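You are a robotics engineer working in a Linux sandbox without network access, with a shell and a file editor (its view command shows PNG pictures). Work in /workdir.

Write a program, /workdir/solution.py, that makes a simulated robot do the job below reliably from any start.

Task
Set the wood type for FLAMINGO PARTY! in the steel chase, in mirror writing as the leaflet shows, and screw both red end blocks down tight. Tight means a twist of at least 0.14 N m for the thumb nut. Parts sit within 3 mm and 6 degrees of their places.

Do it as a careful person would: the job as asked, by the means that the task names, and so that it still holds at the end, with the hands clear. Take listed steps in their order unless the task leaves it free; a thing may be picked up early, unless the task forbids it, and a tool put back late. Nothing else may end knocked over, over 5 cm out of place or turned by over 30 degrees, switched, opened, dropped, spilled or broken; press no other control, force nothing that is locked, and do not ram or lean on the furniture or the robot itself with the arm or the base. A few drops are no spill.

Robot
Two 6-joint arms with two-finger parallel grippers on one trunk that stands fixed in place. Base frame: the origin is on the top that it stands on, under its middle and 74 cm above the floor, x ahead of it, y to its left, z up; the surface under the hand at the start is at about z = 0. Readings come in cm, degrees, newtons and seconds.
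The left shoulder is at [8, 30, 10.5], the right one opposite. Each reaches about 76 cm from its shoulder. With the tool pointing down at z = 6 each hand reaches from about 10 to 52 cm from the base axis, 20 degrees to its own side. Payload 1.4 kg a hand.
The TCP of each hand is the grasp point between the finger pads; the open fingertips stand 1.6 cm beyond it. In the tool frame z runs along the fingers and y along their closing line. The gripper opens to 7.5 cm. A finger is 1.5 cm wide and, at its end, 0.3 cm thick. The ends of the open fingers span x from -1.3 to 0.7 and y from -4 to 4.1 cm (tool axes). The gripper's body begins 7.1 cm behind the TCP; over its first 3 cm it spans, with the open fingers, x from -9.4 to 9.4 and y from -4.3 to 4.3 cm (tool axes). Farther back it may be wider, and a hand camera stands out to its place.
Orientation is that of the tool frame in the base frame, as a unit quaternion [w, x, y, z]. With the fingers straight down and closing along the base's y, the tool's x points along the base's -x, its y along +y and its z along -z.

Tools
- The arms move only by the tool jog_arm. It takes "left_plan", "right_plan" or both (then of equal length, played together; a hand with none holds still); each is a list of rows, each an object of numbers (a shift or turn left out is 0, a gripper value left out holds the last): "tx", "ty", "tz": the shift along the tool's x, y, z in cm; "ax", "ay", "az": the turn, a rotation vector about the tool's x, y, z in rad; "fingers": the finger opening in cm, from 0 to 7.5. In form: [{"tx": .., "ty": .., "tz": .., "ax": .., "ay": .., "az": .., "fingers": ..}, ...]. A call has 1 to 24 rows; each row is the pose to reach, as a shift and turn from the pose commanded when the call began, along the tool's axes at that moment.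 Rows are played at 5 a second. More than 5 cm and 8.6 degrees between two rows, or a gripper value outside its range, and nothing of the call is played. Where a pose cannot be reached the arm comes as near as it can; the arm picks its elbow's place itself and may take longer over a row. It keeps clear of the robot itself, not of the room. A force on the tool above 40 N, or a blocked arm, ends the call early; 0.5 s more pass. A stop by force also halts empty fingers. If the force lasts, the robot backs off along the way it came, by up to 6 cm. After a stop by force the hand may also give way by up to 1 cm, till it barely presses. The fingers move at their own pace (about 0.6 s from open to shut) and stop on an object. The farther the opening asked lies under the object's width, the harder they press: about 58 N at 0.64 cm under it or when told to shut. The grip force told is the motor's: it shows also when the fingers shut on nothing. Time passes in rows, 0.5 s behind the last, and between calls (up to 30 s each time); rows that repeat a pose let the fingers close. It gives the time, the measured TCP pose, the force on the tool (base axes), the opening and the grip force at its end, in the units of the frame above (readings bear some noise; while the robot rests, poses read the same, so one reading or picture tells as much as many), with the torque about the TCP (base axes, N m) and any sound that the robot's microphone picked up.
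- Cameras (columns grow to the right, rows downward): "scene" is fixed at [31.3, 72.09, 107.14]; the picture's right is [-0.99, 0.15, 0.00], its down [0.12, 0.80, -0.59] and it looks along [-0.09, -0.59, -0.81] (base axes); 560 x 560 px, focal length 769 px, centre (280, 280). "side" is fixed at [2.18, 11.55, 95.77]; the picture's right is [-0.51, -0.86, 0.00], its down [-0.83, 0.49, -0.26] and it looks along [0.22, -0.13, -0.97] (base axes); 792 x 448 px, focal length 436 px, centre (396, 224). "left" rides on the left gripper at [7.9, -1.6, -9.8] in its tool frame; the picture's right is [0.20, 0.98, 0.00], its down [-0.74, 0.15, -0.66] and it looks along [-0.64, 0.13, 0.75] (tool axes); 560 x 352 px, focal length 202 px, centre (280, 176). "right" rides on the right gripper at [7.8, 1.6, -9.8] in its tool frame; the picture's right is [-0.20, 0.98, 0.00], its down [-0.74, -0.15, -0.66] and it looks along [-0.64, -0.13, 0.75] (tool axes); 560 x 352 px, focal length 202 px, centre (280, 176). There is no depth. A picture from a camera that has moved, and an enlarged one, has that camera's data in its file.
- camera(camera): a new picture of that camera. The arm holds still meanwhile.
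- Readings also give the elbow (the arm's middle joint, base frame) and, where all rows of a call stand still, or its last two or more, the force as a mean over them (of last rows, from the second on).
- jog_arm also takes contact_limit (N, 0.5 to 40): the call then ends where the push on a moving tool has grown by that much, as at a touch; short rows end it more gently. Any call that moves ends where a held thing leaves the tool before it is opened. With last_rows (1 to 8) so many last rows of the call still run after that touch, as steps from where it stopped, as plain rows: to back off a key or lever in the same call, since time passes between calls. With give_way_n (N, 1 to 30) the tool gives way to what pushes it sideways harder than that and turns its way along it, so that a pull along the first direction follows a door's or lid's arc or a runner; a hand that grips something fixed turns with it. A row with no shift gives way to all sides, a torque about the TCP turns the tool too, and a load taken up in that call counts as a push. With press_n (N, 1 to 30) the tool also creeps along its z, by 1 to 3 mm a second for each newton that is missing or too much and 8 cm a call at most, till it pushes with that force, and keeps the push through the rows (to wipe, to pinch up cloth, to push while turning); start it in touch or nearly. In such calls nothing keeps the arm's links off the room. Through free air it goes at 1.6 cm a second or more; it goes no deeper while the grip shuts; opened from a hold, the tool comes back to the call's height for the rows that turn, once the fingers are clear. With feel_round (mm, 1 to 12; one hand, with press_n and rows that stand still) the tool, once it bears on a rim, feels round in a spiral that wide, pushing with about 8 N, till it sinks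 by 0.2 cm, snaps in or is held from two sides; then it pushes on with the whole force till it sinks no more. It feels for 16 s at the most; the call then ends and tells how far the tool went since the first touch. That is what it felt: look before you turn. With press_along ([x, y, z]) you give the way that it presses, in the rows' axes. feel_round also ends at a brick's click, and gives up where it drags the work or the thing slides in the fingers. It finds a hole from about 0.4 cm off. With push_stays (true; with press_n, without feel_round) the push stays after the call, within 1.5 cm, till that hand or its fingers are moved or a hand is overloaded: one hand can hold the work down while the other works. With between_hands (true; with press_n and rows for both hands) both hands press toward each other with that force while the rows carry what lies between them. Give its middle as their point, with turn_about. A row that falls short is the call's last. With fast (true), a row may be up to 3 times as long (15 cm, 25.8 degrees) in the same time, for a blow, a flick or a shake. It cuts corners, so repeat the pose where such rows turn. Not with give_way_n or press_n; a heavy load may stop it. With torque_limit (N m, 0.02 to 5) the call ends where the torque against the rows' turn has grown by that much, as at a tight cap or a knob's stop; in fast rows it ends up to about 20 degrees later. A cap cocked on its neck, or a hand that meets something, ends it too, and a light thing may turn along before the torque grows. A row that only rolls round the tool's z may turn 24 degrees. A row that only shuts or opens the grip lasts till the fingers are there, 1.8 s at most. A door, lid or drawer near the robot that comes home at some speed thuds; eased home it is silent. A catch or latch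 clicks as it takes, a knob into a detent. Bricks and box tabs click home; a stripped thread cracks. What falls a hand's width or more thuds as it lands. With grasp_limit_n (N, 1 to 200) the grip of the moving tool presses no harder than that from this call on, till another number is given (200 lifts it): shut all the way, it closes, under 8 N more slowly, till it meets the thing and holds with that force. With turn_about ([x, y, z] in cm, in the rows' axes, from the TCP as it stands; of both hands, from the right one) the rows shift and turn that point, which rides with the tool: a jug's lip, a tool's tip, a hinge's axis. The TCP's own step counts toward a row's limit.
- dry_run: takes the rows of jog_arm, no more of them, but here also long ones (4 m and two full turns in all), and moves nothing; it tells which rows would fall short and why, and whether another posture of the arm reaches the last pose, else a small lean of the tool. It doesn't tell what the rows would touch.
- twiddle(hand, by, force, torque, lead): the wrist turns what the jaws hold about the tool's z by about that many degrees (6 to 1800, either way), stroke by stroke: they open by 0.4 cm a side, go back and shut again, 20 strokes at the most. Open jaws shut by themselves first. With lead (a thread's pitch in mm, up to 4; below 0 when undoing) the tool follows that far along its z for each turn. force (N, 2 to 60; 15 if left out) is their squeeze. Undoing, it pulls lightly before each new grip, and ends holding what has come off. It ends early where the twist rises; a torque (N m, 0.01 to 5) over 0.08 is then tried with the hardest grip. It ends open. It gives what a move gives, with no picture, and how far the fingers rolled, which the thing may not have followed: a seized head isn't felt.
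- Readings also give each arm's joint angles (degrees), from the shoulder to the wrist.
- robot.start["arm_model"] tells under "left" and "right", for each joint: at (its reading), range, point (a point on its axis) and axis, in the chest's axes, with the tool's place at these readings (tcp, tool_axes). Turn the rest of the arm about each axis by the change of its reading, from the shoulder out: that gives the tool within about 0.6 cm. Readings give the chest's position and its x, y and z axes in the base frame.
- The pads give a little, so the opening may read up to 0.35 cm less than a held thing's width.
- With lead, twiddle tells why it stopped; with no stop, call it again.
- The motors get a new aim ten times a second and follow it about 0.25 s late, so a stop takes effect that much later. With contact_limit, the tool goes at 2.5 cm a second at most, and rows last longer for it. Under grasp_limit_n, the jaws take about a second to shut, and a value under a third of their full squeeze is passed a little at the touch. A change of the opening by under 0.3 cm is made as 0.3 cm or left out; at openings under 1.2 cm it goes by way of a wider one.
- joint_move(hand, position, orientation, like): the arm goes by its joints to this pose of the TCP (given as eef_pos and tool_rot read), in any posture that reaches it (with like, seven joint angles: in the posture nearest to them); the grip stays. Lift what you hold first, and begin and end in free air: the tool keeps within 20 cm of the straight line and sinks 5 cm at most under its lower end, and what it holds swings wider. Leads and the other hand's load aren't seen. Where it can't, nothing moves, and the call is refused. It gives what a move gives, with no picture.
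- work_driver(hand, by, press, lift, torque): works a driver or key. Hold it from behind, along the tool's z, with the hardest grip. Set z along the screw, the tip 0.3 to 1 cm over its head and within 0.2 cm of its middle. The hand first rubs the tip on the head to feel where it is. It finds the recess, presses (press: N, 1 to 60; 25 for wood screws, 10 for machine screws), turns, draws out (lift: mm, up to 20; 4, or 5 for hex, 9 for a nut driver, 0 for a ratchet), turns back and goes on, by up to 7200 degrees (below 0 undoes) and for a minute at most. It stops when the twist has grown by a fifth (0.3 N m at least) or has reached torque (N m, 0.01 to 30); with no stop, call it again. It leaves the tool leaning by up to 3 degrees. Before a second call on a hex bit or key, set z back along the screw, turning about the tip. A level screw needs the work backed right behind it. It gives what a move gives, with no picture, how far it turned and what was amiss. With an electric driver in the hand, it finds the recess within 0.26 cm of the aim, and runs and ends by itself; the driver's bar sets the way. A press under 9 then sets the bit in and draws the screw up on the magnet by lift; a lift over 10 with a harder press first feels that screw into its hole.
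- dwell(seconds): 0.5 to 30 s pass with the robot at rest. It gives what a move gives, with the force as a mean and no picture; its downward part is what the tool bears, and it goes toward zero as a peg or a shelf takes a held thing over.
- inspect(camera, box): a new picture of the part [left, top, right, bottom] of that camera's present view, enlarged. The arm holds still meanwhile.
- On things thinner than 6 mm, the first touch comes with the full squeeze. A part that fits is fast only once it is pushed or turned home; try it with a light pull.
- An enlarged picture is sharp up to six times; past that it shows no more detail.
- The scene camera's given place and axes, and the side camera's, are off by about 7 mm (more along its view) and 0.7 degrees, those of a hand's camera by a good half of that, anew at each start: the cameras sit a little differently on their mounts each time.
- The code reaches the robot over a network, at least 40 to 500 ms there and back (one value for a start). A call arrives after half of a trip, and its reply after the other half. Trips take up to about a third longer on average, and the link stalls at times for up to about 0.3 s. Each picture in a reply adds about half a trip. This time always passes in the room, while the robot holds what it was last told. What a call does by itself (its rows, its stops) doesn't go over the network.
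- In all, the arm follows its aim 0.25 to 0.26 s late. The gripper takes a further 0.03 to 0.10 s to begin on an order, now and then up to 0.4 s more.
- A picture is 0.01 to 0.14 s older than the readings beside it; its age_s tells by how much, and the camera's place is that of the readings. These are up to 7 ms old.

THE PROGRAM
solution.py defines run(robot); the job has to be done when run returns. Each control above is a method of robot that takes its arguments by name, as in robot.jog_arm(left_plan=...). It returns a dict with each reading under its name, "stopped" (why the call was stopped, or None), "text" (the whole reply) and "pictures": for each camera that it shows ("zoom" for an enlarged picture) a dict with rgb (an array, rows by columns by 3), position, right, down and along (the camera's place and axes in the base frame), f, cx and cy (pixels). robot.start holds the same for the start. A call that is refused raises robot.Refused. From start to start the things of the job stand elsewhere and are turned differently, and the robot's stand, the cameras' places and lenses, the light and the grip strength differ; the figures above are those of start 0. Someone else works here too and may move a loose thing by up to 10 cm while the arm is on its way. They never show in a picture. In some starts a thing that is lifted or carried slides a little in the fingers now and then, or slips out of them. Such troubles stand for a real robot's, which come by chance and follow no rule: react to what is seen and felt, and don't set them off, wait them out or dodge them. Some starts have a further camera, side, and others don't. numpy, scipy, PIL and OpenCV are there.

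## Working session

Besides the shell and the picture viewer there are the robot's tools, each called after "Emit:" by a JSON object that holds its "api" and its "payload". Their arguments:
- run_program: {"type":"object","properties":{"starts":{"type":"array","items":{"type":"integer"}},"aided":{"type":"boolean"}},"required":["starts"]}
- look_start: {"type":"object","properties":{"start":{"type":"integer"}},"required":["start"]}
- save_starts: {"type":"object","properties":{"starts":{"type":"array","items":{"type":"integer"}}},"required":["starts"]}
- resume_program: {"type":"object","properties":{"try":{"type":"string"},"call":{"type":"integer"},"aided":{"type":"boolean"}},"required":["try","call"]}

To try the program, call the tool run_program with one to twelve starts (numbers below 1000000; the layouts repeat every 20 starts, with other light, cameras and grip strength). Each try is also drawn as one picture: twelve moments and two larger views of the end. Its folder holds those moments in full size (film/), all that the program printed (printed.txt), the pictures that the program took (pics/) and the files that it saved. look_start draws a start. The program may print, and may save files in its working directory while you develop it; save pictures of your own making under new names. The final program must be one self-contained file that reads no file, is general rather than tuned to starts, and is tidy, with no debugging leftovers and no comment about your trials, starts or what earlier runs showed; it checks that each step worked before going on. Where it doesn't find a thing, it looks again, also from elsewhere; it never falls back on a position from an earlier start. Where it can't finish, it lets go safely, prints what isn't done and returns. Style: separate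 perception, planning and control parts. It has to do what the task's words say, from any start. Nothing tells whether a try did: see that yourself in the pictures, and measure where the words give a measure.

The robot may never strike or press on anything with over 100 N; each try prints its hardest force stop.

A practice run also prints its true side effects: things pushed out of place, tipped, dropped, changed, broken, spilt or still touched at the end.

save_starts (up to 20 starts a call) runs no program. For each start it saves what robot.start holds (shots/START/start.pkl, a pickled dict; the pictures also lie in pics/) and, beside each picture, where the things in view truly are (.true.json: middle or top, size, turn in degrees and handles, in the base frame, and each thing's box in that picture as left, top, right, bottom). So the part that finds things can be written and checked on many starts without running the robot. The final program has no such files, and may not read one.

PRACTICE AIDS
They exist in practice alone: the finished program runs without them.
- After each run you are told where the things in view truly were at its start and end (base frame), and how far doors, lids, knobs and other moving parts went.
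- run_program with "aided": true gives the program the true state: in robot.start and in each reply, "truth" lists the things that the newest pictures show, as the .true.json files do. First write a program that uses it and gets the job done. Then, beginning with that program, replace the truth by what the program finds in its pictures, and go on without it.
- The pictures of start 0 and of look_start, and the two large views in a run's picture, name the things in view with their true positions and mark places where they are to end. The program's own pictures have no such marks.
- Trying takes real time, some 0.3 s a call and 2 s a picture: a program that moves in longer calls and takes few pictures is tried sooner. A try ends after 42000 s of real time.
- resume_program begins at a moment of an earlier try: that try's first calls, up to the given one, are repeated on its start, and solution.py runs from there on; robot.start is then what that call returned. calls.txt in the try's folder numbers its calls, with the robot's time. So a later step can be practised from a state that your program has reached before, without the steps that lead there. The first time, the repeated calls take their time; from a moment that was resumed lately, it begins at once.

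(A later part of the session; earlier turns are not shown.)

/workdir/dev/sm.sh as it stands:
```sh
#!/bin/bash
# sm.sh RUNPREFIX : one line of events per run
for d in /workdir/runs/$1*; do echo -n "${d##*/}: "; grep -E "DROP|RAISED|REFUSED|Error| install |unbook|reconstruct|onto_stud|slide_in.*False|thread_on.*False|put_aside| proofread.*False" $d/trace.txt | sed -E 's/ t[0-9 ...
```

```bash
cd /workdir/dev; cat src/p6.py
```

```text
# ======================================================================================
# The job
# ======================================================================================

NUT_TORQUE = 0.2        # N m; well over the 0.14 that count as tight
RETRY_STEPS = ((0, 0, 0), (0, 0.1, 0), (0.12, 0, 2), (-0.12, 0, -2))    # across and along the row, turn


@dataclass
class Load:
    """A part in a hand."""
    hand: Hand
    shape: Shape
    hold: np.ndarray    # its pose in the tool

    @property
    def span(self):
        return span_of(self.shape, squared(self.hold, self.shape))

    @property
    def is_held(self):
        return self.hand.has(self.span)

    @property
    def pose(self):
        return self.hand.pose @ self.hold

    def tool_for(self, pose):
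        return pose @ inv(self.hold)

    def above(self, pose):
        return lifted(self.tool_for(pose), self.shape, self.hold)

    def pin(self, eye, point, axes):
        """Moves the belief along the line of sight, which a picture leaves open, to agree with a point."""
        ray = unit(self.pose[:3, 3] - eye)
        slide = (point - self.pose[:3, 3])[axes] @ ray[axes] / (ray[axes] @ ray[axes] + 0.01)
        self.hold = inv(self.hand.pose) @ shift(*ray * np.clip(slide, -0.45, 0.45)) @ self.pose


class Job:
    def __init__(self, robot):
        pictures = robot.start['pictures']
        mat = find_mat(pictures.values())
        if mat is None:
            mat = find_mat(robot.camera(camera=name)['pictures'][name] for name in pictures)
        if mat is None:
            raise GiveUp("the cutting mat isn't to be seen")
        hands = {side: Hand(robot, side, inv(mat)) for side in SIDES}
        self.bench = Bench()
        self.planner = Planner(self.bench, {side: hand.model for side, hand in hands.items()})
        self.arms = Arms(hands, self.planner)
        self.eyes = Eyes(robot, hands, inv(mat))
        self.scout = Scout(self.arms, self.eyes, self.planner, self.bench)
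        self.load = None
        self.last_seen = None   # where the part in question was last
        self.left_at = None     # the place in the chase at which it was let go
        self.tried = []         # the tool poses in which it was to be taken
        self.upset = False      # whether something went wrong near the set type

    def run(self):
        self.persist(self.scout.get_bearings)
        for _ in range(2 * len(seats_in_order())):
            if self.planner.open_seats():
                self.persist(self.install_next)
        if self.planner.open_seats():
            raise GiveUp("the type doesn't stay in place")
        self.persist(self.arms.park)

    def persist(self, step, *arguments):
        """Starts a step anew for as long as there is hope for it."""
        for attempt in range(24):
            try:
                if attempt:
                    self.recover()
                return step(*arguments)
            except Interrupted as reason:
                trouble = reason
        raise GiveUp(trouble)

    def recover(self):
        """Brings the busy hand up into free air, and notices if it has lost its part."""
        load = self.load
        if load is not None:
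            load.hand.grip(0)
            if not load.is_held:
                self.last_seen, self.load = load.pose[:3, 3], None
        if self.arms.busy_side is not None:
            hand = self.arms.hands[self.arms.busy_side]
            self.upset |= self.bench.beside_chase(hand.pose[:3, 3]) < 2
            if self.load is None and hand.is_shut:
                hand.grip(hand.width + 0.9)
            hand.rise()

    def withdraw(self):
        """Lets go of the load and takes both hands away, as far as that can be done."""
        with suppress(Interrupted, GiveUp):
            self.recover()
            if self.load is not None:
                self.put_aside(np.eye(4))
        with suppress(Interrupted):
            if self.load is not None:
                self.set_down(self.bench.fallen(self.load.shape, self.load.pose).pose)
            self.arms.park()

    def install_next(self):
        shape, seat = self.planner.open_seats()[0]
        if self.load is not None:
            self.put_aside(seat)
        if self.left_at is None:
            self.scout.find(shape, self.last_seen)
            if (self.upset or shape is END_BLOCK and not self.tried) and not self.bench.strays():
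                self.upset = False
                if not self.scout.proofread():
                    raise Interrupted('the type has been upset')
            self.fetch(shape, seat)
            if self.load.shape is not shape:
                raise Interrupted(f'the {self.load.shape.name} is in the way')
            self.bring_to_seat(seat)
        if shape is NUT:
            self.tighten()
        else:
            stand_off = apply(inv(self.bench.chase @ seat), self.check_seat(shape).pose[:3, 3])[1]
            self.left_at = shift(y=max(stand_off, 0)) @ self.left_at
        self.bench.book(shape, self.left_at)
        self.last_seen, self.left_at, self.tried = None, None, []

    # ---- fetching ----

    def choose_grasp(self, shape, seat):
        """The best grasp of a part of that kind, or of one that is in its way."""
        wanted = self.bench.of_kind(shape)
        beside = [part for part in self.bench.loose if part.quality > GOOD_FIT and part not in wanted
                  and any(distance(part.pose, other.pose) < 5 for other in wanted)]
        for parts in (self.bench.strays()[-1:], wanted, beside):
            options = [(grasp.cost + 2 * (part.shape is not shape) + (not part.certain)
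                        + 2 * sum(is_near(tool, grasp.tool, 1.5, 6) for tool in self.tried), grasp, part)
                       for part in parts for grasp in self.planner.grasps(part, seat, self.arms.busy_side)]
            options = sorted(options, key=lambda option: option[0])[:40]
            for margin, (_, grasp, part) in product((0.5, 0), options):
                if self.arms.use(grasp.side).can_reach(grasp.hover, grasp.above, grasp.tool, margin=margin):
                    self.tried.append(grasp.tool)
                    return grasp, part
        for part in wanted:
            self.last_seen = part.centre
            self.bench.forget(part)
        raise Interrupted(f'no hand can take the {shape.name}')

    def approach(self, shape, seat):
        """Takes a hand over the part to fetch. Gives the grasp, and the part as seen from there."""
        for part in dict.fromkeys(self.bench.of_kind(shape) + self.bench.strays()[-1:]):
            if self.bench.is_astray(part):
                self.last_seen = part.centre
                self.scout.examine(part)
        grasp, part = self.choose_grasp(shape, seat)
        if not part.may_be(shape):
            shape = part.shape
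        hand = self.arms.use(grasp.side)
        hand.rise()
        hand.travel(grasp.hover, fingers=max(grasp.opening, 4.5))
        self.last_seen = part.centre
        self.scout.survey(hand.side, but=part)
        closeup = self.eyes.closeup(part.centre, shape.radius + 0.8, 60)
        self.bench.forget(part)
        seen, astray = identify(closeup, self.bench, part), self.bench.is_astray(part)
        if seen.quality <= GOOD_FIT - 0.2 * astray or not (astray or is_new(closeup, seen, self.bench.fixed())):
            raise Interrupted(f"the {shape.name} isn't where it was")
        self.bench.note(seen)
        if seen.shape is not shape and seen.is_upright and not astray:
            raise Interrupted(f'the {seen.shape.name} was taken for the {shape.name}')
        options = [option for option in self.planner.grasps(seen, seat, hand.side) if option.side == hand.side
                   and option.cost < grasp.cost + 2 and is_near(option.tool, grasp.tool, 2, 15)]
        if not options:
            raise Interrupted(f'the {shape.name} needs another grasp')
        return min(options, key=lambda option: option.cost + angle_between(option.tool, grasp.tool) / 2), seen

    def fetch(self, shape, seat):
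        grasp, part = self.approach(shape, seat)
        hand, shape = self.arms.hands[grasp.side], part.shape
        hand.glide((grasp.above, 3), fingers=grasp.opening)
        if not hand.descend(grasp.above, grasp.tool):
            raise Interrupted(f"the fingers didn't get round the {shape.name}")
        load = Load(hand, shape, squared(inv(hand.pose) @ part.pose, shape))
        hand.grip(0)
        if not load.is_held:
            raise Interrupted(f"the fingers didn't shut on the {shape.name}")
        self.bench.forget(part)
        self.load = load
        hand.glide((grasp.above, 3), (grasp.hover, 2))

    def carry_over(self, pose):
        """Takes the load over a pose, and looks how it lies in the fingers by then."""
        load = self.load
        load.hand.travel(load.above(pose))
        self.inspect_load()

    def inspect_load(self):
        load = self.load
        self.scout.look(load.hand.side)
        if not load.is_held:
            raise Interrupted(f'the {load.shape.name} has slipped out')
        closeup = self.eyes.closeup(apply(load.pose, load.shape.middle), load.shape.radius + 0.3, 80)
        part = fit_held(closeup, load.hand.pose, load.shape, load.hold)
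        if part.quality > 0.45:
            load.hold = inv(load.hand.pose) @ part.pose

    def let_go(self, gap):
        load = self.load
        load.hand.relax()
        load.hand.grip(load.span + 2 * gap)
        self.last_seen, self.load = load.pose[:3, 3], None
        load.hand.rise()

    def put_aside(self, seat):
        """Leaves the load on the mat, where it can be taken in a better way."""
        load = self.load
        hand = self.arms.use(load.hand.side)
        places = self.planner.stopovers(hand.side, load.shape, load.hold, seat, load.pose[:3, 3])
        pose = next((pose for pose in islice(places, 40)
                     if hand.can_reach(load.above(pose), load.tool_for(pose))), None)
        if pose is None:
            raise GiveUp(f'there is no place to put the {load.shape.name} down')
        self.carry_over(pose)
        self.set_down(pose)

    def set_down(self, pose):
        load = self.load
        tool = load.tool_for(pose)
        load.hand.glide((shift(z=0.7) @ tool, 3), (shift(z=-0.2) @ tool, 3))
        self.bench.note(self.bench.fallen(load.shape, pose))
        self.let_go(0.7)

    # ---- seating ----

    def bring_to_seat(self, seat):
        """Puts the load in its place in the chase and lets go."""
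        load = self.load
        hand, shape = load.hand, load.shape
        insert = {NUT: self.onto_stud, END_BLOCK: self.thread_on}.get(shape, self.slide_in)
        for across, along, angle in RETRY_STEPS:
            goal = self.planner.goal(hand.side, shape, load.hold, seat)
            if goal is None or not self.arms.use(hand.side).can_reach(load.above(goal), load.tool_for(goal)):
                break
            place = inv(self.bench.chase) @ goal
            self.carry_over(goal)
            if self.eyes.wide.located and not self.scout.chase_seen:
                self.scout.look_for_chase()
            elif self.planner.suits(shape, load.hold, HOLD_SLACK):
                if insert(shift(across, along) @ place @ turn(Z, angle) if shape.body == 'wood' else place):
                    self.left_at = place
                    return self.let_go(0.45)
                self.scout.look_for_chase()
        raise Interrupted(f"the {shape.name} doesn't go into its place as it is held")

    def is_down(self):
        return self.load.pose[2, 3] < CHASE_FLOOR + 0.35

    def slide_in(self, place):
        """Dips one edge of a block into its row, finds the wall with it, and packs the block."""
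        load, hand, chase = self.load, self.load.hand, self.bench.chase
        across, along, up = chase[:3, :3].T
        x, y, z = place[:3, 3]
        entry = shift(y=max(self.bench.row_end(x) + load.shape.width / 2 - y, 0) + ENTRY_GAP) @ place
        tilted = turn(Y, -ENTRY_TILT, entry[:3, 3] - X * TYPE_LENGTH / 2) @ entry

        def dipped(short, depth):
            """The tool's pose with that edge so short of the wall, and so far below the wall's top."""
            return load.tool_for(chase @ shift(short, 0, CHASE_TOP - z - depth) @ tilted)

        hand.glide((dipped(0.38, -1.5), 3), (dipped(0.38, -0.5), 2))
        hand.settle(dipped(0.38, -0.5), 0.15)
        level, home = load.tool_for(chase @ entry), load.tool_for(chase @ place)
        hand.push((dipped(0.38, 0.35), 3, -0.3 * up),
                  (dipped(0.12, 0.4), 3, -0.5 * up - 3 * across),
                  (dipped(0, 0.45), 4, -0.5 * up - 3.5 * across),
                  (level, 5, -2 * up - 2.5 * across),
                  (level, 2, -2 * up))
        if not self.is_down():
            return False
        hand.push((level, 1, -up), (home, 3, -up - along), (home, 3, -up - 3 * along))
        return True

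    def is_on_stud(self, place):
        """Looks whether the load has the stud in its hole, or rests on top of it."""
        load = self.load
        load.hand.relax()
        self.inspect_load()
        taken = load.pose[2, 3] < STUD_TOP - 0.33
        top = np.r_[apply(self.bench.chase, place[:3, 3])[:2], STUD_TOP]
        load.pin(self.eyes.wide.pose[:3, 3], top, [0, 1] if taken else [2])
        return taken

    def onto_stud(self, place):
        """Lowers the load's hole onto the stud. Each miss is seen, and made up for in the next go."""
        load, hand = self.load, self.load.hand
        drift = np.zeros(2)
        for _ in range(7):
            tool = shift(*-drift) @ load.tool_for(self.bench.chase @ shift(z=STUD_TOP - place[2, 3]) @ place)
            hand.glide((shift(z=0.4) @ tool, 3))
            hand.settle(shift(z=0.4) @ tool, 0.13, tries=2)
            hand.glide((shift(z=-0.2) @ tool, 3), (shift(z=-0.85) @ tool, 3))
            if self.is_on_stud(place):
                return True
            drift = 0.5 * (drift + np.clip(hand.pose[:2, 3] - tool[:2, 3], -0.3, 0.3))
            hand.glide((shift(z=0.4) @ hand.pose, 1))
        return False

    def thread_on(self, place):
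        """Puts an end block over its stud, and rocks it down into its row."""
        load, hand = self.load, self.load.hand
        if not self.onto_stud(shift(y=0.05) @ place):
            return False
        for angle in (0, 2.5, 5):
            hand.push(*[(load.tool_for(self.bench.chase @ place @ turn(Z, share * angle)), rows, -2.5 * Z)
                        for share, rows in ((0, 4), (1, 3), (-1, 6), (0, 3))[:4 if angle else 2]])
            if self.is_down() or self.is_on_stud(place) and self.is_down():
                return True
        return False

    def tighten(self):
        """Screws the nut that sits on its stud down, till two strokes in a row meet the torque."""
        seated = self.left_at[2, 3]
        height, stops, turned = NUT_START, 0, False
        for _ in range(16):
            nut = self.look_at_seat(NUT, height - seated) if turned else self.check_seat(NUT, height - seated)
            height = height if nut is None else nut.pose[2, 3]
            if stops >= 2 and height < seated + 0.2:
                return
            tips = np.r_[apply(self.bench.chase, self.left_at[:3, 3])[:2], max(height + 0.25, seated + 0.4)]
            stroke = self.planner.stroke(tips, self.arms.busy_side)
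            if stroke is None:
                raise GiveUp('no hand can turn a thumb nut')
            side, first, last = stroke
            tool = reaching(tips, first)
            if side != self.arms.busy_side:     # that hand has to see the nut for itself first
                self.arms.use(side).travel(shift(z=2) @ tool, fingers=NUT_OPENING)
            elif stops:
                stops = stops + 1 if self.turn_nut(tool, 40) else 0
            else:
                stops, turned = int(any(self.turn_nut(tool, first - last) for _ in range(4))), True
        raise GiveUp("a thumb nut doesn't come tight")

    def turn_nut(self, tool, degrees):
        """One stroke from that pose on. True if it met the torque."""
        hand, above = self.arms.hands[self.arms.busy_side], shift(z=1.2) @ tool
        hand.travel(above, fingers=NUT_OPENING)
        if not hand.descend(above, tool):
            raise Interrupted("the fingers didn't get round a thumb nut")
        hand.grip(0)
        if not hand.has(2 * NUT_RADIUS):
            raise Interrupted("the fingers didn't shut on a thumb nut")
        tight = hand.twist(degrees, NUT_TORQUE)
        hand.grip(NUT_OPENING)
        hand.rise(above[2, 3])
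        return tight

    def look_at_seat(self, shape, rise):
        """The part that was left in the chase, if need be as seen from elsewhere, or None."""
        place = shift(z=rise) @ self.left_at
        self.scout.look(self.arms.busy_side)
        part = self.scout.see_seated(shape, place)
        if part is not None:
            return part
        self.scout.look_for_chase()
        views = self.scout.walk_round(apply(self.bench.chase, place[:3, 3]))
        return next(filter(None, (self.scout.see_seated(shape, place) for _ in views)), None)

    def check_seat(self, shape, rise=0.0):
        part = self.look_at_seat(shape, rise)
        if part is None:
            self.left_at = None
            raise Interrupted(f"the {shape.name} isn't in its place")
        return part


def run(robot):
    job = None
    try:
        job = Job(robot)
        job.run()
    except GiveUp as reason:
        print(f'Stopped: {reason}.')
        left = job.planner.open_seats() if job else seats_in_order()
        print('Not in place or not tight:', ', '.join(shape.name for shape, _ in left) or 'none')
        if job:
            job.withdraw()
```

```bash
cd /workdir/dev; cat src/p4.py src/p5.py
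```

```text
# ======================================================================================
# Control: one arm, and its camera
# ======================================================================================

class Interrupted(Exception):
    """A step didn't go as planned; looking again and starting it anew may help."""


class GiveUp(Exception):
    """The job can't be taken any further."""


class Hand:
    """Moves one arm to poses in the world, and makes up for the friction in its joints."""
    FRICTION_LAG = np.array([0.18, 0.56, 0.38, 0.24, 0.22, 0.25])  # degrees
    STIFFNESS = np.array([1.4, 1.4, 1.4, 0.175, 0.175, 0.175])     # N m a degree
    ROLL_FRICTION = 0.04    # N m

    def __init__(self, robot, side, base):
        self.robot, self.side = robot, side
        self.kinematics = Kinematics(robot.start, side)
        self.model = Calibration(self.kinematics, told_pose(robot.start['pictures'][side]), base)
        self.read(robot.start)
        self.aim = self.joints          # the posture last commanded
        self.bias = np.zeros(6)         # what the aim has to lead by, besides friction
        self.aim_known = True
        self.parked = self.is_shut = False

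    def read(self, reply):
        w, x, y, z = reply[f'{self.side}_tool_rot']
        told = frame(Rotation.from_quat([x, y, z, w]).as_matrix(), reply[f'{self.side}_eef_pos'])
        coarse = np.array(reply[f'{self.side}_joint angles'], float)[Kinematics.JOINTS]
        self.joints = self.kinematics.inverse(told[None], coarse)[0][0]
        self.width = reply[f'{self.side}_width']
        self.force = np.array(reply[f'{self.side}_wrist_force'])

    @property
    def pose(self):
        return self.model.tool(self.joints)

    def rows(self, aims, fingers=None):
        steps = [log6(inv(self.kinematics.tool(self.aim)) @ pose)
                 for pose in self.kinematics.tool(np.asarray(aims))]
        for before, step in zip(steps, steps[1:]):
            if np.linalg.norm(step[3:] - before[3:]) > np.pi:     # past half a turn, keep on the same way round
                step[3:] -= 2 * np.pi * unit(step[3:])
        grip = {} if fingers is None else {'fingers': float(np.clip(fingers, 0, 7.5))}
        return [dict(zip(('tx', 'ty', 'tz', 'ax', 'ay', 'az'), map(float, step)), **grip) for step in steps]

    def call(self, aims, fingers=None, **options):
        """One call of the robot. Gives its reply, with 'stopped' set also where it ended far short."""
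        self.parked = False
        try:
            reply = self.robot.jog_arm(**{f'{self.side}_plan': self.rows(aims, fingers)}, **options)
        except self.robot.Refused as refusal:
            raise Interrupted(f'a move of the {self.side} arm was refused: {refusal}') from refusal
        self.is_shut = self.is_shut if fingers is None else fingers == 0
        self.read(reply)
        self.aim, stopped = aims[-1], reply['stopped']
        if any('out of reach' in key for key in reply):
            self.aim_known = False
            if np.abs(self.aim - self.bias - self.joints).max() > 2:
                stopped = stopped or 'out of reach'
        if 'is now the measured one' in (stopped or ''):
            self.aim, self.aim_known = self.joints, True
        elif stopped:       # the robot has moved its aim by itself
            self.aim, self.aim_known = self.joints + self.bias, False
        return {**reply, 'stopped': stopped}

    def regain_aim(self):
        """In free air: names the present posture outright, so that the aim is known again."""
        pose = self.kinematics.tool(self.joints)
        x, y, z, w = Rotation.from_matrix(pose[:3, :3]).as_quat().tolist()
        try:
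            reply = self.robot.joint_move(hand=self.side, position=pose[:3, 3].tolist(), orientation=[w, x, y, z],
                                          like=np.insert(self.joints, 2, 0).tolist())
        except self.robot.Refused:
            return
        self.aim, self.aim_known, self.bias = self.joints, True, np.zeros(6)
        self.read(reply)

    def strain(self, posture, force):
        """How far the joints' aims must lie beyond a posture to push with that force there."""
        tool, twists = self.kinematics.forward(posture)
        force = force @ self.model.base[:3, :3]
        wrench = np.r_[force, np.cross(apply(tool, Z * FINGER_REACH), force)]
        return wrench @ twists / 100 / self.STIFFNESS

    def lead_through(self, postures, strains=0.0):
        """Aims for these postures, in which each joint leads by its friction, a row apart."""
        aims, before = [], self.joints
        last, lead = self.aim, np.clip(self.aim - self.bias - self.joints, -self.FRICTION_LAG, self.FRICTION_LAG)
        for posture, strain in zip(postures, np.broadcast_to(strains, np.shape(postures))):
            moving = np.abs(posture - before) > 0.06
            lead = np.where(moving, self.FRICTION_LAG * np.sign(posture - before), lead)
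            before = np.where(moving, posture, before)
            aim = np.clip(posture + lead + strain + self.bias, *(self.kinematics.limits + (0.5, -0.5)).T)
            a, b = self.kinematics.tool(np.array([last, aim]))
            parts = int(np.ceil(max(distance(a, b) / 4.8, angle_between(a, b) / 8.3, 0.1)))
            aims += list(np.linspace(last, aim, parts + 1)[1:])
            last = aim
        return aims

    def play(self, postures, fingers=None, strains=0.0):
        aims = self.lead_through(postures, strains)
        for first in range(0, len(aims), 24):
            reply = self.call(aims[first:first + 24], fingers)
            if reply['stopped']:
                raise Interrupted(f"the {self.side} arm was stopped: {reply['stopped']}")

    def postures(self, legs):
        """Joint angles along straight legs, each given as its end pose and its number of rows."""
        poses, start = [], self.pose
        for end, count in legs:
            step = log6(inv(start) @ end)
            poses += [start @ exp6(step * share) for share in np.arange(1, count + 1) / count]
            start = end
        postures, room = self.model.joints_for(poses, self.joints)
        if room.min() < -3:
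            raise Interrupted(f'the {self.side} arm would meet its limits')
        return postures

    def glide(self, *legs, fingers=None):
        self.play(self.postures(legs), fingers)

    def push(self, *legs):
        """Slides along what the hand touches. Each leg also names the force at its end."""
        postures = self.postures([(end, count) for end, count, _ in legs])
        forces = [np.zeros(3)]
        for _, count, force in legs:
            forces += list(np.linspace(forces[-1], force, count + 1)[1:])
        self.play(postures, strains=[self.strain(*row) for row in zip(postures, forces[1:])])

    def learn_bias(self):
        """In free air: what the joints trail by beyond their friction will be made up for."""
        lag = self.aim - self.bias - self.joints
        excess = lag - np.clip(lag, -self.FRICTION_LAG, self.FRICTION_LAG)
        self.bias = np.clip(self.bias + 0.5 * excess, -0.8, 0.8)

    def settle(self, goal, tolerance, tries=3):
        """Corrects the aim in free air till the TCP is that near a pose."""
        for _ in range(tries):
            if not is_near(self.pose, goal, tolerance, 1.2):
                self.learn_bias()
                self.glide((goal, 2))

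    def descend(self, above, goal):
        """Brings the open fingers down around something. False if they land on top of it."""
        self.settle(above, 0.2)
        self.glide((goal, 3))
        if self.pose[2, 3] > goal[2, 3] + 0.55:
            return False
        self.settle(goal, 0.16)
        return distance(self.pose, goal) < 0.5

    def travel(self, goal, fingers=None):
        """Swings over to a pose, nowhere lower than on the straight way."""
        if not self.aim_known:
            self.regain_aim()
        (end,), (room,) = self.model.joints_for([goal])
        if room < 0:
            raise Interrupted(f"the {self.side} arm can't get there")
        count = int(max(distance(self.pose, goal) / 3.8, np.abs(end - self.joints).max() / 7.5)) + 1
        shares = np.r_[np.arange(1, count) / count, 1 - 0.35 / count, 1 - 0.08 / count, 1]
        postures = self.joints + np.outer(shares, end - self.joints)
        poses = self.model.tool(postures)
        poses[:, 2, 3] = np.maximum(poses[:, 2, 3], self.pose[2, 3] + shares * (goal[2, 3] - self.pose[2, 3]))
        raised, room = self.model.joints_for(poses)
        usable = (room > 0) & (np.abs(raised - postures).max(1) < 30)
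        self.play(np.where(usable[:, None], raised, postures), fingers)
        self.learn_bias()

    def rise(self, height=6.4):
        """Takes the TCP straight up to that height, or as near to it as the arm allows."""
        pose = self.pose
        lifts = np.arange(0.5, height - pose[2, 3] + 0.25, 0.5)
        if len(lifts):
            room = self.model.joints_for([shift(z=lift) @ pose for lift in lifts], self.joints)[1]
            lift = lifts[room > 0].max(initial=0)
            self.glide((shift(z=min(lift, 0.8)) @ pose, 1), (shift(z=lift) @ pose, 1 + int(lift / 2)))

    def can_reach(self, *poses, margin=0.5):
        """Asks the robot, which knows its own body, whether the arm can take these poses."""
        inwards = shift(*margin * unit(self.model.foot - poses[-1][:2, 3]))
        postures, room = self.model.joints_for([inwards @ pose for pose in poses])
        if room.min() < 0:
            return False
        way = np.linspace(self.joints, postures[0], 7)[1:-1]
        try:
            reply = self.robot.dry_run(**{f'{self.side}_plan': self.rows([*way, *postures])})
        except self.robot.Refused:
            return False
        short = next((value for key, value in reply.items() if 'fall short' in key), '')
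        return all(int(row) <= len(way) for row in re.findall(r'\d+', short.split('(')[0]))

    def relax(self):
        """Takes the push off whatever the hand touches."""
        self.call([self.joints + self.bias])

    def grip(self, opening):
        self.call([self.aim, self.aim], opening)

    def has(self, span):
        """Whether the fingers are shut on something that wide."""
        return -0.45 < self.width - span < 0.2

    def twist(self, degrees, torque):
        """Turns what the fingers hold clockwise. True if that torque was met."""
        start = self.pose
        angles = np.linspace(0, -degrees, 2 + int(abs(degrees) / 7.8))[1:]
        postures = self.postures([(turn(Z, angle, start[:3, 3]) @ start, 1) for angle in angles])
        reply = self.call(self.lead_through(postures)[:24], torque_limit=torque)
        slipping_at = reply[f'{self.side}_torque'][2] - self.ROLL_FRICTION
        return 'torque' in (reply['stopped'] or '') or slipping_at > torque


class Arms:
    """Both hands, of which only one at a time is out over the bench."""

    def __init__(self, hands, planner):
        self.hands, self.planner = hands, planner
        self.busy_side = None

    def use(self, side):
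        self.park(but=side)
        return self.hands[side]

    def park(self, but=None):
        self.busy_side = but
        for side, hand in self.hands.items():
            if side != but and not hand.parked:
                hand.rise()
                hand.travel(self.planner.parking(side))
                hand.parked = True


class Eyes:
    """Takes pictures and works out where they were taken from."""

    def __init__(self, robot, hands, base):
        self.robot, self.hands, self.base = robot, hands, base
        self.gains = {}
        self.camera = self.wide = None
        self.closeups = []

    def look(self, camera):
        """A new wide view. A hand's view also teaches that hand where it truly is."""
        picture = self.robot.camera(camera=camera)['pictures'][camera]
        return self.take_in(camera, picture)

    def take_in(self, camera, picture):
        told = told_pose(picture)
        if camera in self.hands:
            hand = self.hands[camera]
            hand.joints = hand.kinematics.inverse([told @ inv(hand.model.rough_mount)], hand.joints)[0][0]
            pose, covariance = hand.model.expect(hand.joints)
        else:
            pose, covariance = self.base @ told, np.diag(spread(1.5, 1.0) ** 2)
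        view = View(picture, pose)
        gain = colour_gain(view)
        view.gain = self.gains[camera] = self.gains.get(camera, 1.0) if gain is None else gain
        locator = CameraLocator(view, covariance)
        view.located = locator.locate()
        if view.located and camera in self.hands:
            view.located = hand.model.saw_camera_at(hand.joints, view.pose, locator.information)
            view.pose = hand.model.camera(hand.joints)[0]
        self.camera, self.wide, self.closeups = camera, view, []
        return view

    def closeup(self, point, radius, pixels_per_cm):
        """An enlarged view of a point in the last wide view; one taken before may do."""
        for view in self.closeups:
            if view.shows(point, radius) and view.scale(point) > 0.7 * pixels_per_cm:
                return view
        wide = self.wide
        zoom = np.clip(min(pixels_per_cm, wide.size[1] / 2.2 / radius) / wide.scale(point), 1, 6)
        extent = np.ceil(wide.size / zoom)
        corner = np.round(wide.project(point) - extent / 2).clip(0, wide.size - extent)
        box = [int(value) for value in (*corner, *(corner + extent))]
        picture = self.robot.inspect(camera=self.camera, box=box)['pictures']['zoom']
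        self.closeups.append(View(picture, wide.pose, wide.gain))
        return self.closeups[-1]

    def check_fingertips(self, hand, sightings):
        """Finds the hand's camera on its mount, by where the last wide view has the fingertips.

        sightings holds, for each finger still wanted, the directions in which its tip was seen
        before. As something dark behind a tip can mislead, only two that agree count.
        """
        x, beyond_pad, z = FINGERTIP_CORNER
        for sign, earlier in list(sightings.items()):
            corner = np.array([x, sign * (hand.width / 2 + beyond_pad), z])
            view = self.closeup(apply(hand.pose, corner), 2.2, 70)
            pixel = find_fingertip(view, view.project(apply(hand.pose, corner)))
            if pixel is None:
                continue
            direction = (pixel - view.centre) / view.focal
            twin = next((old for old in earlier if np.linalg.norm(old - direction) < 0.008), None)
            if twin is not None and hand.model.saw_fingertip(corner, (twin + direction) / 2):
                del sightings[sign]
            earlier.append(direction)


# ======================================================================================
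# Looking around
# ======================================================================================

class Scout:
    """Takes the cameras where they are needed and keeps the bench's model up to date."""
    FIRST_SIGHTS = {'left': ((-8, 25), (3, 22), (2, 6)), 'right': ((-9, -27), (3, -22), (0, -5))}
    MORE_SIGHTS = [(x, y) for y in (0, -14, 14, -28, 28, -42) for x in (-6, 10, -20)]

    def __init__(self, arms, eyes, planner, bench):
        self.arms, self.eyes, self.planner, self.bench = arms, eyes, planner, bench
        self.chase_lost = True
        self.chase_seen = False     # in the last view

    def get_bearings(self):
        """Lets each hand learn where it is, over its half of the mat, and finds the chase."""
        for side in SIDES:
            self.eyes.take_in(side, self.eyes.robot.start['pictures'][side])
        for side in SIDES:
            sights, sightings = self.FIRST_SIGHTS[side], {-1: [], 1: []}
            for count, sight in enumerate([*sights, *self.MORE_SIGHTS]):
                if (count < len(sights) or sightings) and self.look_at(np.array(sight), [side]):
                    self.eyes.check_fingertips(self.arms.hands[side], sightings)
        if self.chase_lost:
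            self.look_for_chase()

    def look_for_chase(self):
        self.chase_lost = True
        if not self.search(lambda: not self.chase_lost, [(0, 0)]):
            raise GiveUp("the chase can't be found")

    def go_over(self, point, sides=SIDES, earlier=()):
        """Takes a hand's camera over a point, on another side of it than those earlier views.

        Gives that hand's side, or None if none gets there.
        """
        def cost(side, rank, pose):
            effort = 3 * self.planner.awkwardness(side, pose) + (side != self.arms.busy_side)
            if not earlier:
                return effort + rank
            ray = unit((pose @ self.arms.hands[side].model.mount)[:3, 3] - np.r_[point[:2], 0])
            change = min(np.linalg.norm(unit(ray[:2]) - unit(view.pose[:2, 3] - point[:2])) for view in earlier)
            return effort - 6 * change + 15 * abs(ray[2] - 0.83)

        options = [(side, rank, pose) for side in sides
                   for rank, pose in enumerate(self.planner.viewpoints(side, point)[:None if earlier else 4])]
        for side, _, pose in sorted(options, key=lambda option: cost(*option))[:12]:
            hand = self.arms.use(side)
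            if hand.can_reach(pose):
                hand.rise()
                hand.travel(pose, fingers=None if hand.is_shut else 7.5)
                return side
        return None

    def look_at(self, point, sides=SIDES):
        """Notes what a hand's camera sees from over a point. False if none gets there."""
        side = self.go_over(point, sides)
        if side is not None:
            self.survey(side, near=point)
        return side is not None

    def walk_round(self, point):
        """Views of a point from up to three sides; each is given while the camera is still there."""
        views = []
        for _ in range(3):
            side = self.go_over(point, earlier=views)
            if side is not None:
                views.append(self.look(side))
                yield views[-1]

    def examine(self, part):
        """Finds out how a part lies that has gone astray, or that it isn't there."""
        closeups = [self.eyes.closeup(part.centre, part.shape.radius + 2, 40)
                    for view in self.walk_round(part.centre) if view.located]
        self.bench.forget(part)
        if closeups:
            found = reconstruct(closeups, self.bench, part)
            if any(is_new(closeup, found, self.bench.fixed()) for closeup in closeups):
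                self.bench.note(found)

    def see_seated(self, shape, place):
        """The part at that place in the chase as the last view has it, or None if it isn't there."""
        pose = self.bench.chase @ place
        part = fit_seated(self.eyes.closeup(apply(pose, shape.middle), shape.radius + 0.4, 70), shape, pose)
        highest = NUT_START + 0.25 if shape is NUT else CHASE_FLOOR + 0.4
        fits = part.quality > SEATED_FIT[shape.body] and part.pose[2, 3] < highest and tilt_of(part.pose) < 8
        return part if fits else None

    def proofread(self):
        """Checks the rows that are still open. False if that has brought up more to do."""
        bench = self.bench
        rows = [row for row in map(bench.row, ROW_X) if row and row[-1][0] is not END_BLOCK]
        doubtful = sum(rows, [])
        if not doubtful:
            return True
        for view in self.walk_round(apply(bench.chase, np.mean([place[:3, 3] for _, place in doubtful], 0))):
            doubtful = [entry for entry in doubtful if not (view.located and self.see_seated(*entry))]
            if not doubtful:
                return True
        self.look_at(apply(bench.chase, doubtful[0][1][:3, 3]))     # something may just lie on top
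        for row in [] if bench.strays() else rows:
            while row and any(entry is row[-1] for entry in doubtful):
                bench.unbook(row.pop())
        return not bench.strays()

    def look(self, camera):
        """A new view, which also tells where the chase stands now."""
        view, bench = self.eyes.look(camera), self.bench
        pose = None
        if camera in SIDES and view.located:
            pose = find_chase(view) if self.chase_lost else fit_chase(view, bench.chase)
        self.chase_seen = pose is not None
        if self.chase_seen:
            bench.chase, self.chase_lost = pose, False
        return view

    def survey(self, camera, near=None, but=None):
        """Looks through a camera and brings the list of loose parts up to date.

        Doubtful parts near the given point are made out anew.
        """
        view, bench = self.look(camera), self.bench

        def plain(point):
            if camera in SIDES and self.arms.hands[camera].is_shut:
                load = apply(self.arms.hands[camera].pose, Z * FINGER_REACH)
                if np.linalg.norm(view.project(point) - view.project(load)) < 3.5 * view.scale(load):
                    return False
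            return view.shows(point, 1.5) and view.scale(point) > 4.5 and view.elevation(point) > 33

        for part in bench.loose:
            if part is not but and plain(part.centre) and view.located:
                close = near is not None and np.linalg.norm(part.centre[:2] - near[:2]) < 9
                if camera in SIDES and is_gone(view, part) or close and bench.is_doubtful(part):
                    bench.forget(part)
        for colour, shapes in SHAPES_BY_COLOUR.items():
            for point in spots(view, colour, bench.parts())[:10]:
                if plain(point) and all(np.linalg.norm(part.centre[:2] - point[:2]) > 1.2 for part in bench.loose):
                    closeup = self.eyes.closeup(point, shapes[0].radius + 0.6, 32)
                    part = recognise(closeup, bench, colour, point)
                    if part.quality > 0.45 and is_new(closeup, part, bench.fixed()):
                        bench.note(part)

    def search(self, found, hints=()):
        """Looks from more and more places, first at the hinted ones, till found() holds."""
        fixed_cameras = [camera for camera in self.eyes.robot.start['pictures'] if camera not in SIDES]
        for sight in [*hints, *fixed_cameras, *self.MORE_SIGHTS]:
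            if found():
                break
            if isinstance(sight, str):
                self.arms.park()
                self.survey(sight)
            else:
                self.look_at(np.array(sight))
        return found()

    def find(self, shape, last_seen):
        """Makes sure that a loose part of that kind is known."""
        bench, visited = self.bench, []

        def found():
            while not bench.of_kind(shape):
                unclear = [part for part in bench.loose if part.shape.body == shape.body and bench.is_doubtful(part)
                           and all(np.linalg.norm(part.centre - place) > 2 for place in visited)]
                if not unclear:
                    return False
                visited.append(min(unclear, key=lambda part: abs(part.shape.width - shape.width)).centre)
                self.look_at(visited[-1])
            return True

        if last_seen is not None and len(bench.of_kind(shape)) < bench.wanted(shape):
            self.look_at(last_seen)
        if not self.search(found):
            raise GiveUp(f"the {shape.name} can't be found")
```

```bash
cd /workdir/dev; cat harness.py e0.py e7.py e8.py build.sh; W=130 ./sm.sh 026 | cut -c1-3000; grep -n CKPT ../runs/026_start9/printed.txt | head -20
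```

```text
# ---------------------------------------------------------------- development harness
import pickle as _pk, time as _tm, traceback as _tb, types as _ty
np.set_printoptions(precision=2,suppress=True,linewidth=250)
_out=None; _R=None
def _fmt(v):
    if isinstance(v,Part): return f'<{v.shape.name}{"" if v.certain else "?"} q{v.quality:.2f} {_fmt(v.pose)}>'
    if isinstance(v,Shape): return v.name
    if isinstance(v,Grasp): return f'G({v.side} c{v.cost:.1f} d{v.direct:d} o{v.opening:.1f} {_fmt(v.tool)})'
    if isinstance(v,Hand): return v.side
    if isinstance(v,View): return f'V{int(v.located)}'
    if isinstance(v,np.ndarray) and v.shape==(4,4):
        P=v if v[2,2]>0 else v@FINGERS_DOWN
        return '[%.2f %.2f %.2f y%.1f t%.1f]'%(*v[:3,3],yaw_of(P),tilt_of(P))
    if isinstance(v,(tuple,list)): return '('+' '.join(_fmt(x) for x in v[:6])+')'
    if isinstance(v,float): return f'{v:.2f}'
    if callable(v) or isinstance(v,(Bench,Job,Eyes,Planner,Scout)): return ''
    return str(v)
def LOG(*a):
    if _out: print(f'#{_R.n} t{_R.t:.0f}',*[_fmt(x) for x in a],file=_out,flush=True)
class _Logged:
    def __init__(s,robot):
        s._r=robot; s.start=robot.start; s.Refused=robot.Refused; s.n=0; s.t=0; s.truth=None
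        s.f=open('calls.pkl','wb'); _pk.dump(dict(robot.start),s.f)
    def __getattr__(s,name):
        def f(**kw):
            try: r=getattr(s._r,name)(**kw)
            except s.Refused as e:
                _pk.dump((name,kw,str(e)),s.f); s.f.flush(); LOG('REFUSED',name,str(e)[:200]); raise
            s.n+=1; s.t=r.get('t',s.t); s.truth=r.get('truth',s.truth); d=dict(r)
            d['pictures']={k:{**p,'rgb':cv2.imencode('.png',np.ascontiguousarray(p['rgb']),[cv2.IMWRITE_PNG_COMPRESSION,1])[1]} for k,p in r.get('pictures',{}).items()}
            _pk.dump((name,kw,d),s.f); s.f.flush()
            if r.get('stopped') or any('of reach' in k or 'short' in k for k in r) or name=='twiddle' or 'feel_round' in kw or 'torque_limit' in kw or 'sound' in r['text']: LOG('  !',name,r.get('stopped'),{k:v for k,v in r.items() if not k.startswith(('left_','right_','chest','text','pictures','truth','stopped')) and k!='t' and 'allow' not in k},*([r['left_torque'],r['right_torque']] if 'torque_limit' in kw else []))
            return r
        return f
def _trace(owner,name,args=True,post=None):
    fn=owner[name] if isinstance(owner,dict) else getattr(owner,name,None)
    if fn is None: return
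    def w(*a,**k):
        try: r=fn(*a,**k)
        except (Interrupted,GiveUp) as e:
            if not getattr(e,'told',0): e.told=1; LOG(name,'RAISED',repr(e))
            raise
        if post: post(r,*a,**k)
        else: LOG(name,*(a if args else ()),'->',r)
        return r
    if isinstance(owner,dict): owner[name]=w
    else: setattr(owner,name,w)
def _moved(r,h,*legs,**k):
    g=legs[-1][0]; LOG('   glide',h,g,'err',h.pose[:3,3]-g[:3,3],np.degrees(log6(h.pose@inv(g))[3:]).round(1),'F',h.force,'w',h.width)
def _cases():
    f=open('cases.pkl','wb'); G=globals(); of=View.__init__
    def tagged(v,*a):
        of(v,*a); v.n=_R.n
    View.__init__=tagged
    def pack(x):
        if isinstance(x,Shape): return ('shape',x.name)
        if isinstance(x,Part): return ('part',x.shape.name,x.pose,x.quality,x.certain)
        if isinstance(x,Bench): return ('bench',x.chase,[pack(p) for p in x.loose],[(s.name,p) for s,p in x.seated])
        return x
    def hook(n):
        fn=G[n]
        def w(v,*a,**k):
            A=[pack(x) for x in a]; r=fn(v,*a,**k); _pk.dump((n,v.n,v.pose,v.gain,A,pack(r)),f); f.flush(); return r
        G[n]=w
    for n in ('recognise','identify','fit_held','fit_seated','find_fingertip','fit_chase'): hook(n)
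    rc=G['reconstruct']
    def w(views,b,p):
        A=[[(v.n,v.pose,v.gain) for v in views],pack(b),pack(p)]; r=rc(views,b,p); _pk.dump(('reconstruct',views[0].n,views[0].pose,views[0].gain,A,pack(r)),f); f.flush(); return r
    G['reconstruct']=w
def _install():
    G=globals(); _cases()
    for n in ('recognise','reconstruct','identify','fit_held','fit_seated'): _trace(G,n,False)
    _trace(G,'find_chase',False); _trace(G,'fit_chase',False); _trace(G,'find_fingertip',False)
    _trace(Hand,'glide',post=_moved); _trace(Hand,'travel',post=lambda r,h,g,**k:_moved(r,h,(g,1)))
    _trace(Hand,'push',post=lambda r,h,*l:_moved(r,h,*l))
    _trace(Hand,'twist',post=lambda r,h,d,t:LOG('   twist',h,d,r,h.width,h.pose))
    _trace(Hand,'grip',post=lambda r,h,o,*n:LOG('   grip',h,o,'w',h.width,h.pose))
    _trace(Eyes,'take_in',post=lambda r,e,c,p:LOG('  look',c,r,*([e.hands[c].pose] if c in e.hands else [])))
    _trace(Eyes,'check_fingertips',post=lambda r,e,h,s:LOG('fingertips',list(s),h.model.state[20:23],np.degrees(h.model.state[23:])))
    for n in ('choose_grasp','fetch','put_aside','bring_to_seat','slide_in','thread_on','onto_stud','look_at_seat','recover','withdraw')+TRACE: _trace(Job,n)
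    for n in ('look_at','find','proofread'): _trace(Scout,n)
    _trace(Bench,'unbook'); _trace(Bench,'book',post=lambda r,b,s,p:LOG('install',s,p))
    for n in ('fetch','bring_to_seat'): _checkpointed(n)
TRACE=()
_SH={s.name:s for v in SHAPES_BY_COLOUR.values() for s in v}
def _plain(o): return {k:v for k,v in o.__dict__.items() if isinstance(v,(np.ndarray,np.generic,float,int,bool,str,type(None)))}
def _checkpointed(name):
    fn=getattr(Job,name)
    def w(j,*a):
        b=j.bench; l=j.load
        d=dict(hands={s:(_plain(h),_plain(h.model)) for s,h in j.arms.hands.items()},job=_plain(j),scout=_plain(j.scout),arms=_plain(j.arms),gains=j.eyes.gains,chase=b.chase,
          loose=[(p.shape.name,_plain(p)) for p in b.loose],seated=[(s.name,p) for s,p in b.seated],load=l and (l.hand.side,l.shape.name,l.hold),args=[x.name if isinstance(x,Shape) else x for x in a],name=name)
        with open('ckpt.pkl','ab') as f: _pk.dump((_R.n,d),f)
        LOG('CKPT',name,*a[:1]); return fn(j,*a)
    setattr(Job,name,w)
def resumed(robot,run,n):
    import os
    folder=f'/workdir/runs/{run}/'
    with open(folder+'calls.pkl','rb') as f: robot.start=_pk.load(f)
    robot.f.seek(0); robot.f.truncate(); _pk.dump(robot.start,robot.f)
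    with open(folder+'ckpt.pkl','rb') as f:
        while True:
            k,d=_pk.load(f)
            if k==n: break
    j=Job(robot); b=j.bench
    for s,(h,m) in d['hands'].items(): j.arms.hands[s].__dict__.update(h); j.arms.hands[s].model.__dict__.update(m)
    j.__dict__.update(d['job']); j.scout.__dict__.update(d.get('scout',{'chase_lost':False})); j.arms.__dict__.update(d['arms']); j.eyes.gains=d['gains']; b.chase=d['chase']
    b.loose=[Part(_SH[n],**{k:v for k,v in p.items()}) for n,p in d['loose']]; b.seated=[(_SH[n],p) for n,p in d['seated']]
    l=d['load']; j.load=l and Load(j.arms.hands[l[0]],_SH[l[1]],l[2])
    return j,d['args'][-1]
_run0=run
def main(robot): return _run0(robot)
def run(robot):
    global _out,_R
    _out=open('trace.txt','w'); _R=_Logged(robot); _install(); t=_tm.process_time()
    try: main(_R)
    except Exception: s=_tb.format_exc(); LOG(s); print(s.strip().split('\n')[-1][:200])
    print('calls',_R.n,'t',_R.t,'cpu',round(_tm.process_time()-t))

def with_drops(chance,seed):
    rng=np.random.default_rng(seed); carry=Job.carry_over; dropped={}
    def carry_over(j,pose):
        load=j.load; hand=load.hand; key=len(j.bench.seated); goal=load.above(pose)
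        if dropped.get(key,0)<1 and distance(hand.pose,goal)>5 and rng.random()<chance:
            dropped[key]=dropped.get(key,0)+1
            end=hand.model.joints_for([goal])[0][0]; share=rng.uniform(0.35,1.0); more=min(share+5/distance(hand.pose,goal),1)
            a,b=(hand.model.tool(hand.joints+s*(end-hand.joints)) for s in (share,more)); a[2,3]=b[2,3]=goal[2,3]
            hand.travel(a); LOG('DROP',load.shape,load.pose); hand.glide((b,2),fingers=load.span+1.2)
            raise Interrupted('dropped')
        return carry(j,pose)
    Job.carry_over=carry_over
def main(robot):
    with_drops(0.45,int(abs(robot.start['left_eef_pos'][0])*100)); _run0(robot)
def with_drops(chance,seed):
    rng=np.random.default_rng(seed); carry=Job.carry_over; dropped={}
    def carry_over(j,pose):
        load=j.load; hand=load.hand; key=len(j.bench.seated); goal=load.above(pose)
        if dropped.get(key,0)<1 and distance(hand.pose,goal)>5 and rng.random()<chance:
            dropped[key]=dropped.get(key,0)+1
            end=hand.model.joints_for([goal])[0][0]; share=rng.uniform(0.35,1.0); more=min(share+5/distance(hand.pose,goal),1)
            a,b=(hand.model.tool(hand.joints+s*(end-hand.joints)) for s in (share,more)); a[2,3]=b[2,3]=goal[2,3]
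            hand.travel(a); LOG('DROP',load.shape,load.pose); hand.glide((b,2),fingers=load.span+1.2)
            raise Interrupted('dropped')
        return carry(j,pose)
    Job.carry_over=carry_over
def main(robot):
    with_drops(0.6,int(abs(robot.start['left_eef_pos'][0])*100)); j=Job(robot); j.scout.get_bearings(); f=Planner.open_seats
    Planner.open_seats=lambda p:[e for e in f(p) if e[0].body!='wood']
    while j.planner.open_seats(): j.persist(j.install_next)
    j.arms.park()
#!/bin/bash
# build.sh [experiment.py] | build.sh final
cd /workdir/dev
if [ "$1" = final ]; then cat src/p*.py > ../solution.py; else cat src/p*.py harness.py $1 > ../solution.py; fi
python -m py_compile ../solution.py && wc -l ../solution.py
026_start18: #51 DROP end block -1.76,8.58 #52 dropped #76 R:end block? q0.91 t33 [en] #123 DROP end block -7.45,8.61 #124 dropped #145 R:end block? q0.88 t29 [en] #188 DROP thumb nut 3.82,0.38 #189 dropped [th] #350 thumb nut regrasp #354 DROP thumb nut 6.68,13.28 #355 dropped [th] 
026_start3:  [en] #82 end block isnt where it was #96 DROP end block 2.26,2.20 #97 dropped [en] #145 DROP thumb nut 0.32,3.87 #146 dropped [th] #323 DROP thumb nut -6.59,7.88 #324 dropped #348 R:thumb nut? q0.95 t4 [th] 
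026_start9:  [en] #78 DROP end block -0.19,6.33 #79 dropped #102 R:end block? q0.87 t90 #110 end block regrasp aside #135 R:end block? q0.83 t89 #143 end block regrasp aside #167 R:end block? q0.89 t89 #177 end block regrasp aside #200 R:end block? q0.88 t89 #212 end block regrasp aside #236 R:end block? q0.90 t89 #248 end block regrasp aside #272 R:end block? q0.89 t89 #280 end block regrasp aside #304 R:end block? q0.88 t89 #312 end block regrasp aside #336 R:end block? q0.89 t89 #344 end block regrasp aside #369 R:end block? q0.89 t89 #379 fingers didnt get round end block #395 R:end block? q0.83 t89 #407 end block regrasp aside #430 R:end block? q0.88 t89 #441 end block regrasp aside #465 R:end block? q0.88 t89 #474 end block regrasp aside #499 R:end block? q0.89 t89 #512 end block regrasp aside #536 R:end block? q0.89 t89 #545 end block regrasp aside #570 R:end block? q0.89 t89 #578 end block regrasp aside #601 R:end block? q0.89 t89 #610 end block regrasp aside #633 R:end block? q0.88 t89 #649 end block regrasp aside #674 R:end block? q0.88 t89 #684 end block regrasp aside #707 R:end block? q0.89 t89 #719 end block regrasp aside #746 R:end block? q0.89 t89 #756 end block regrasp aside #780 R:end block? q0.88 t89 #791 end block regrasp aside #817 R:end block? q0.89 t89 #825 end block regrasp aside #849 R:end block? q0.89 t89 #858 end block regrasp 
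```

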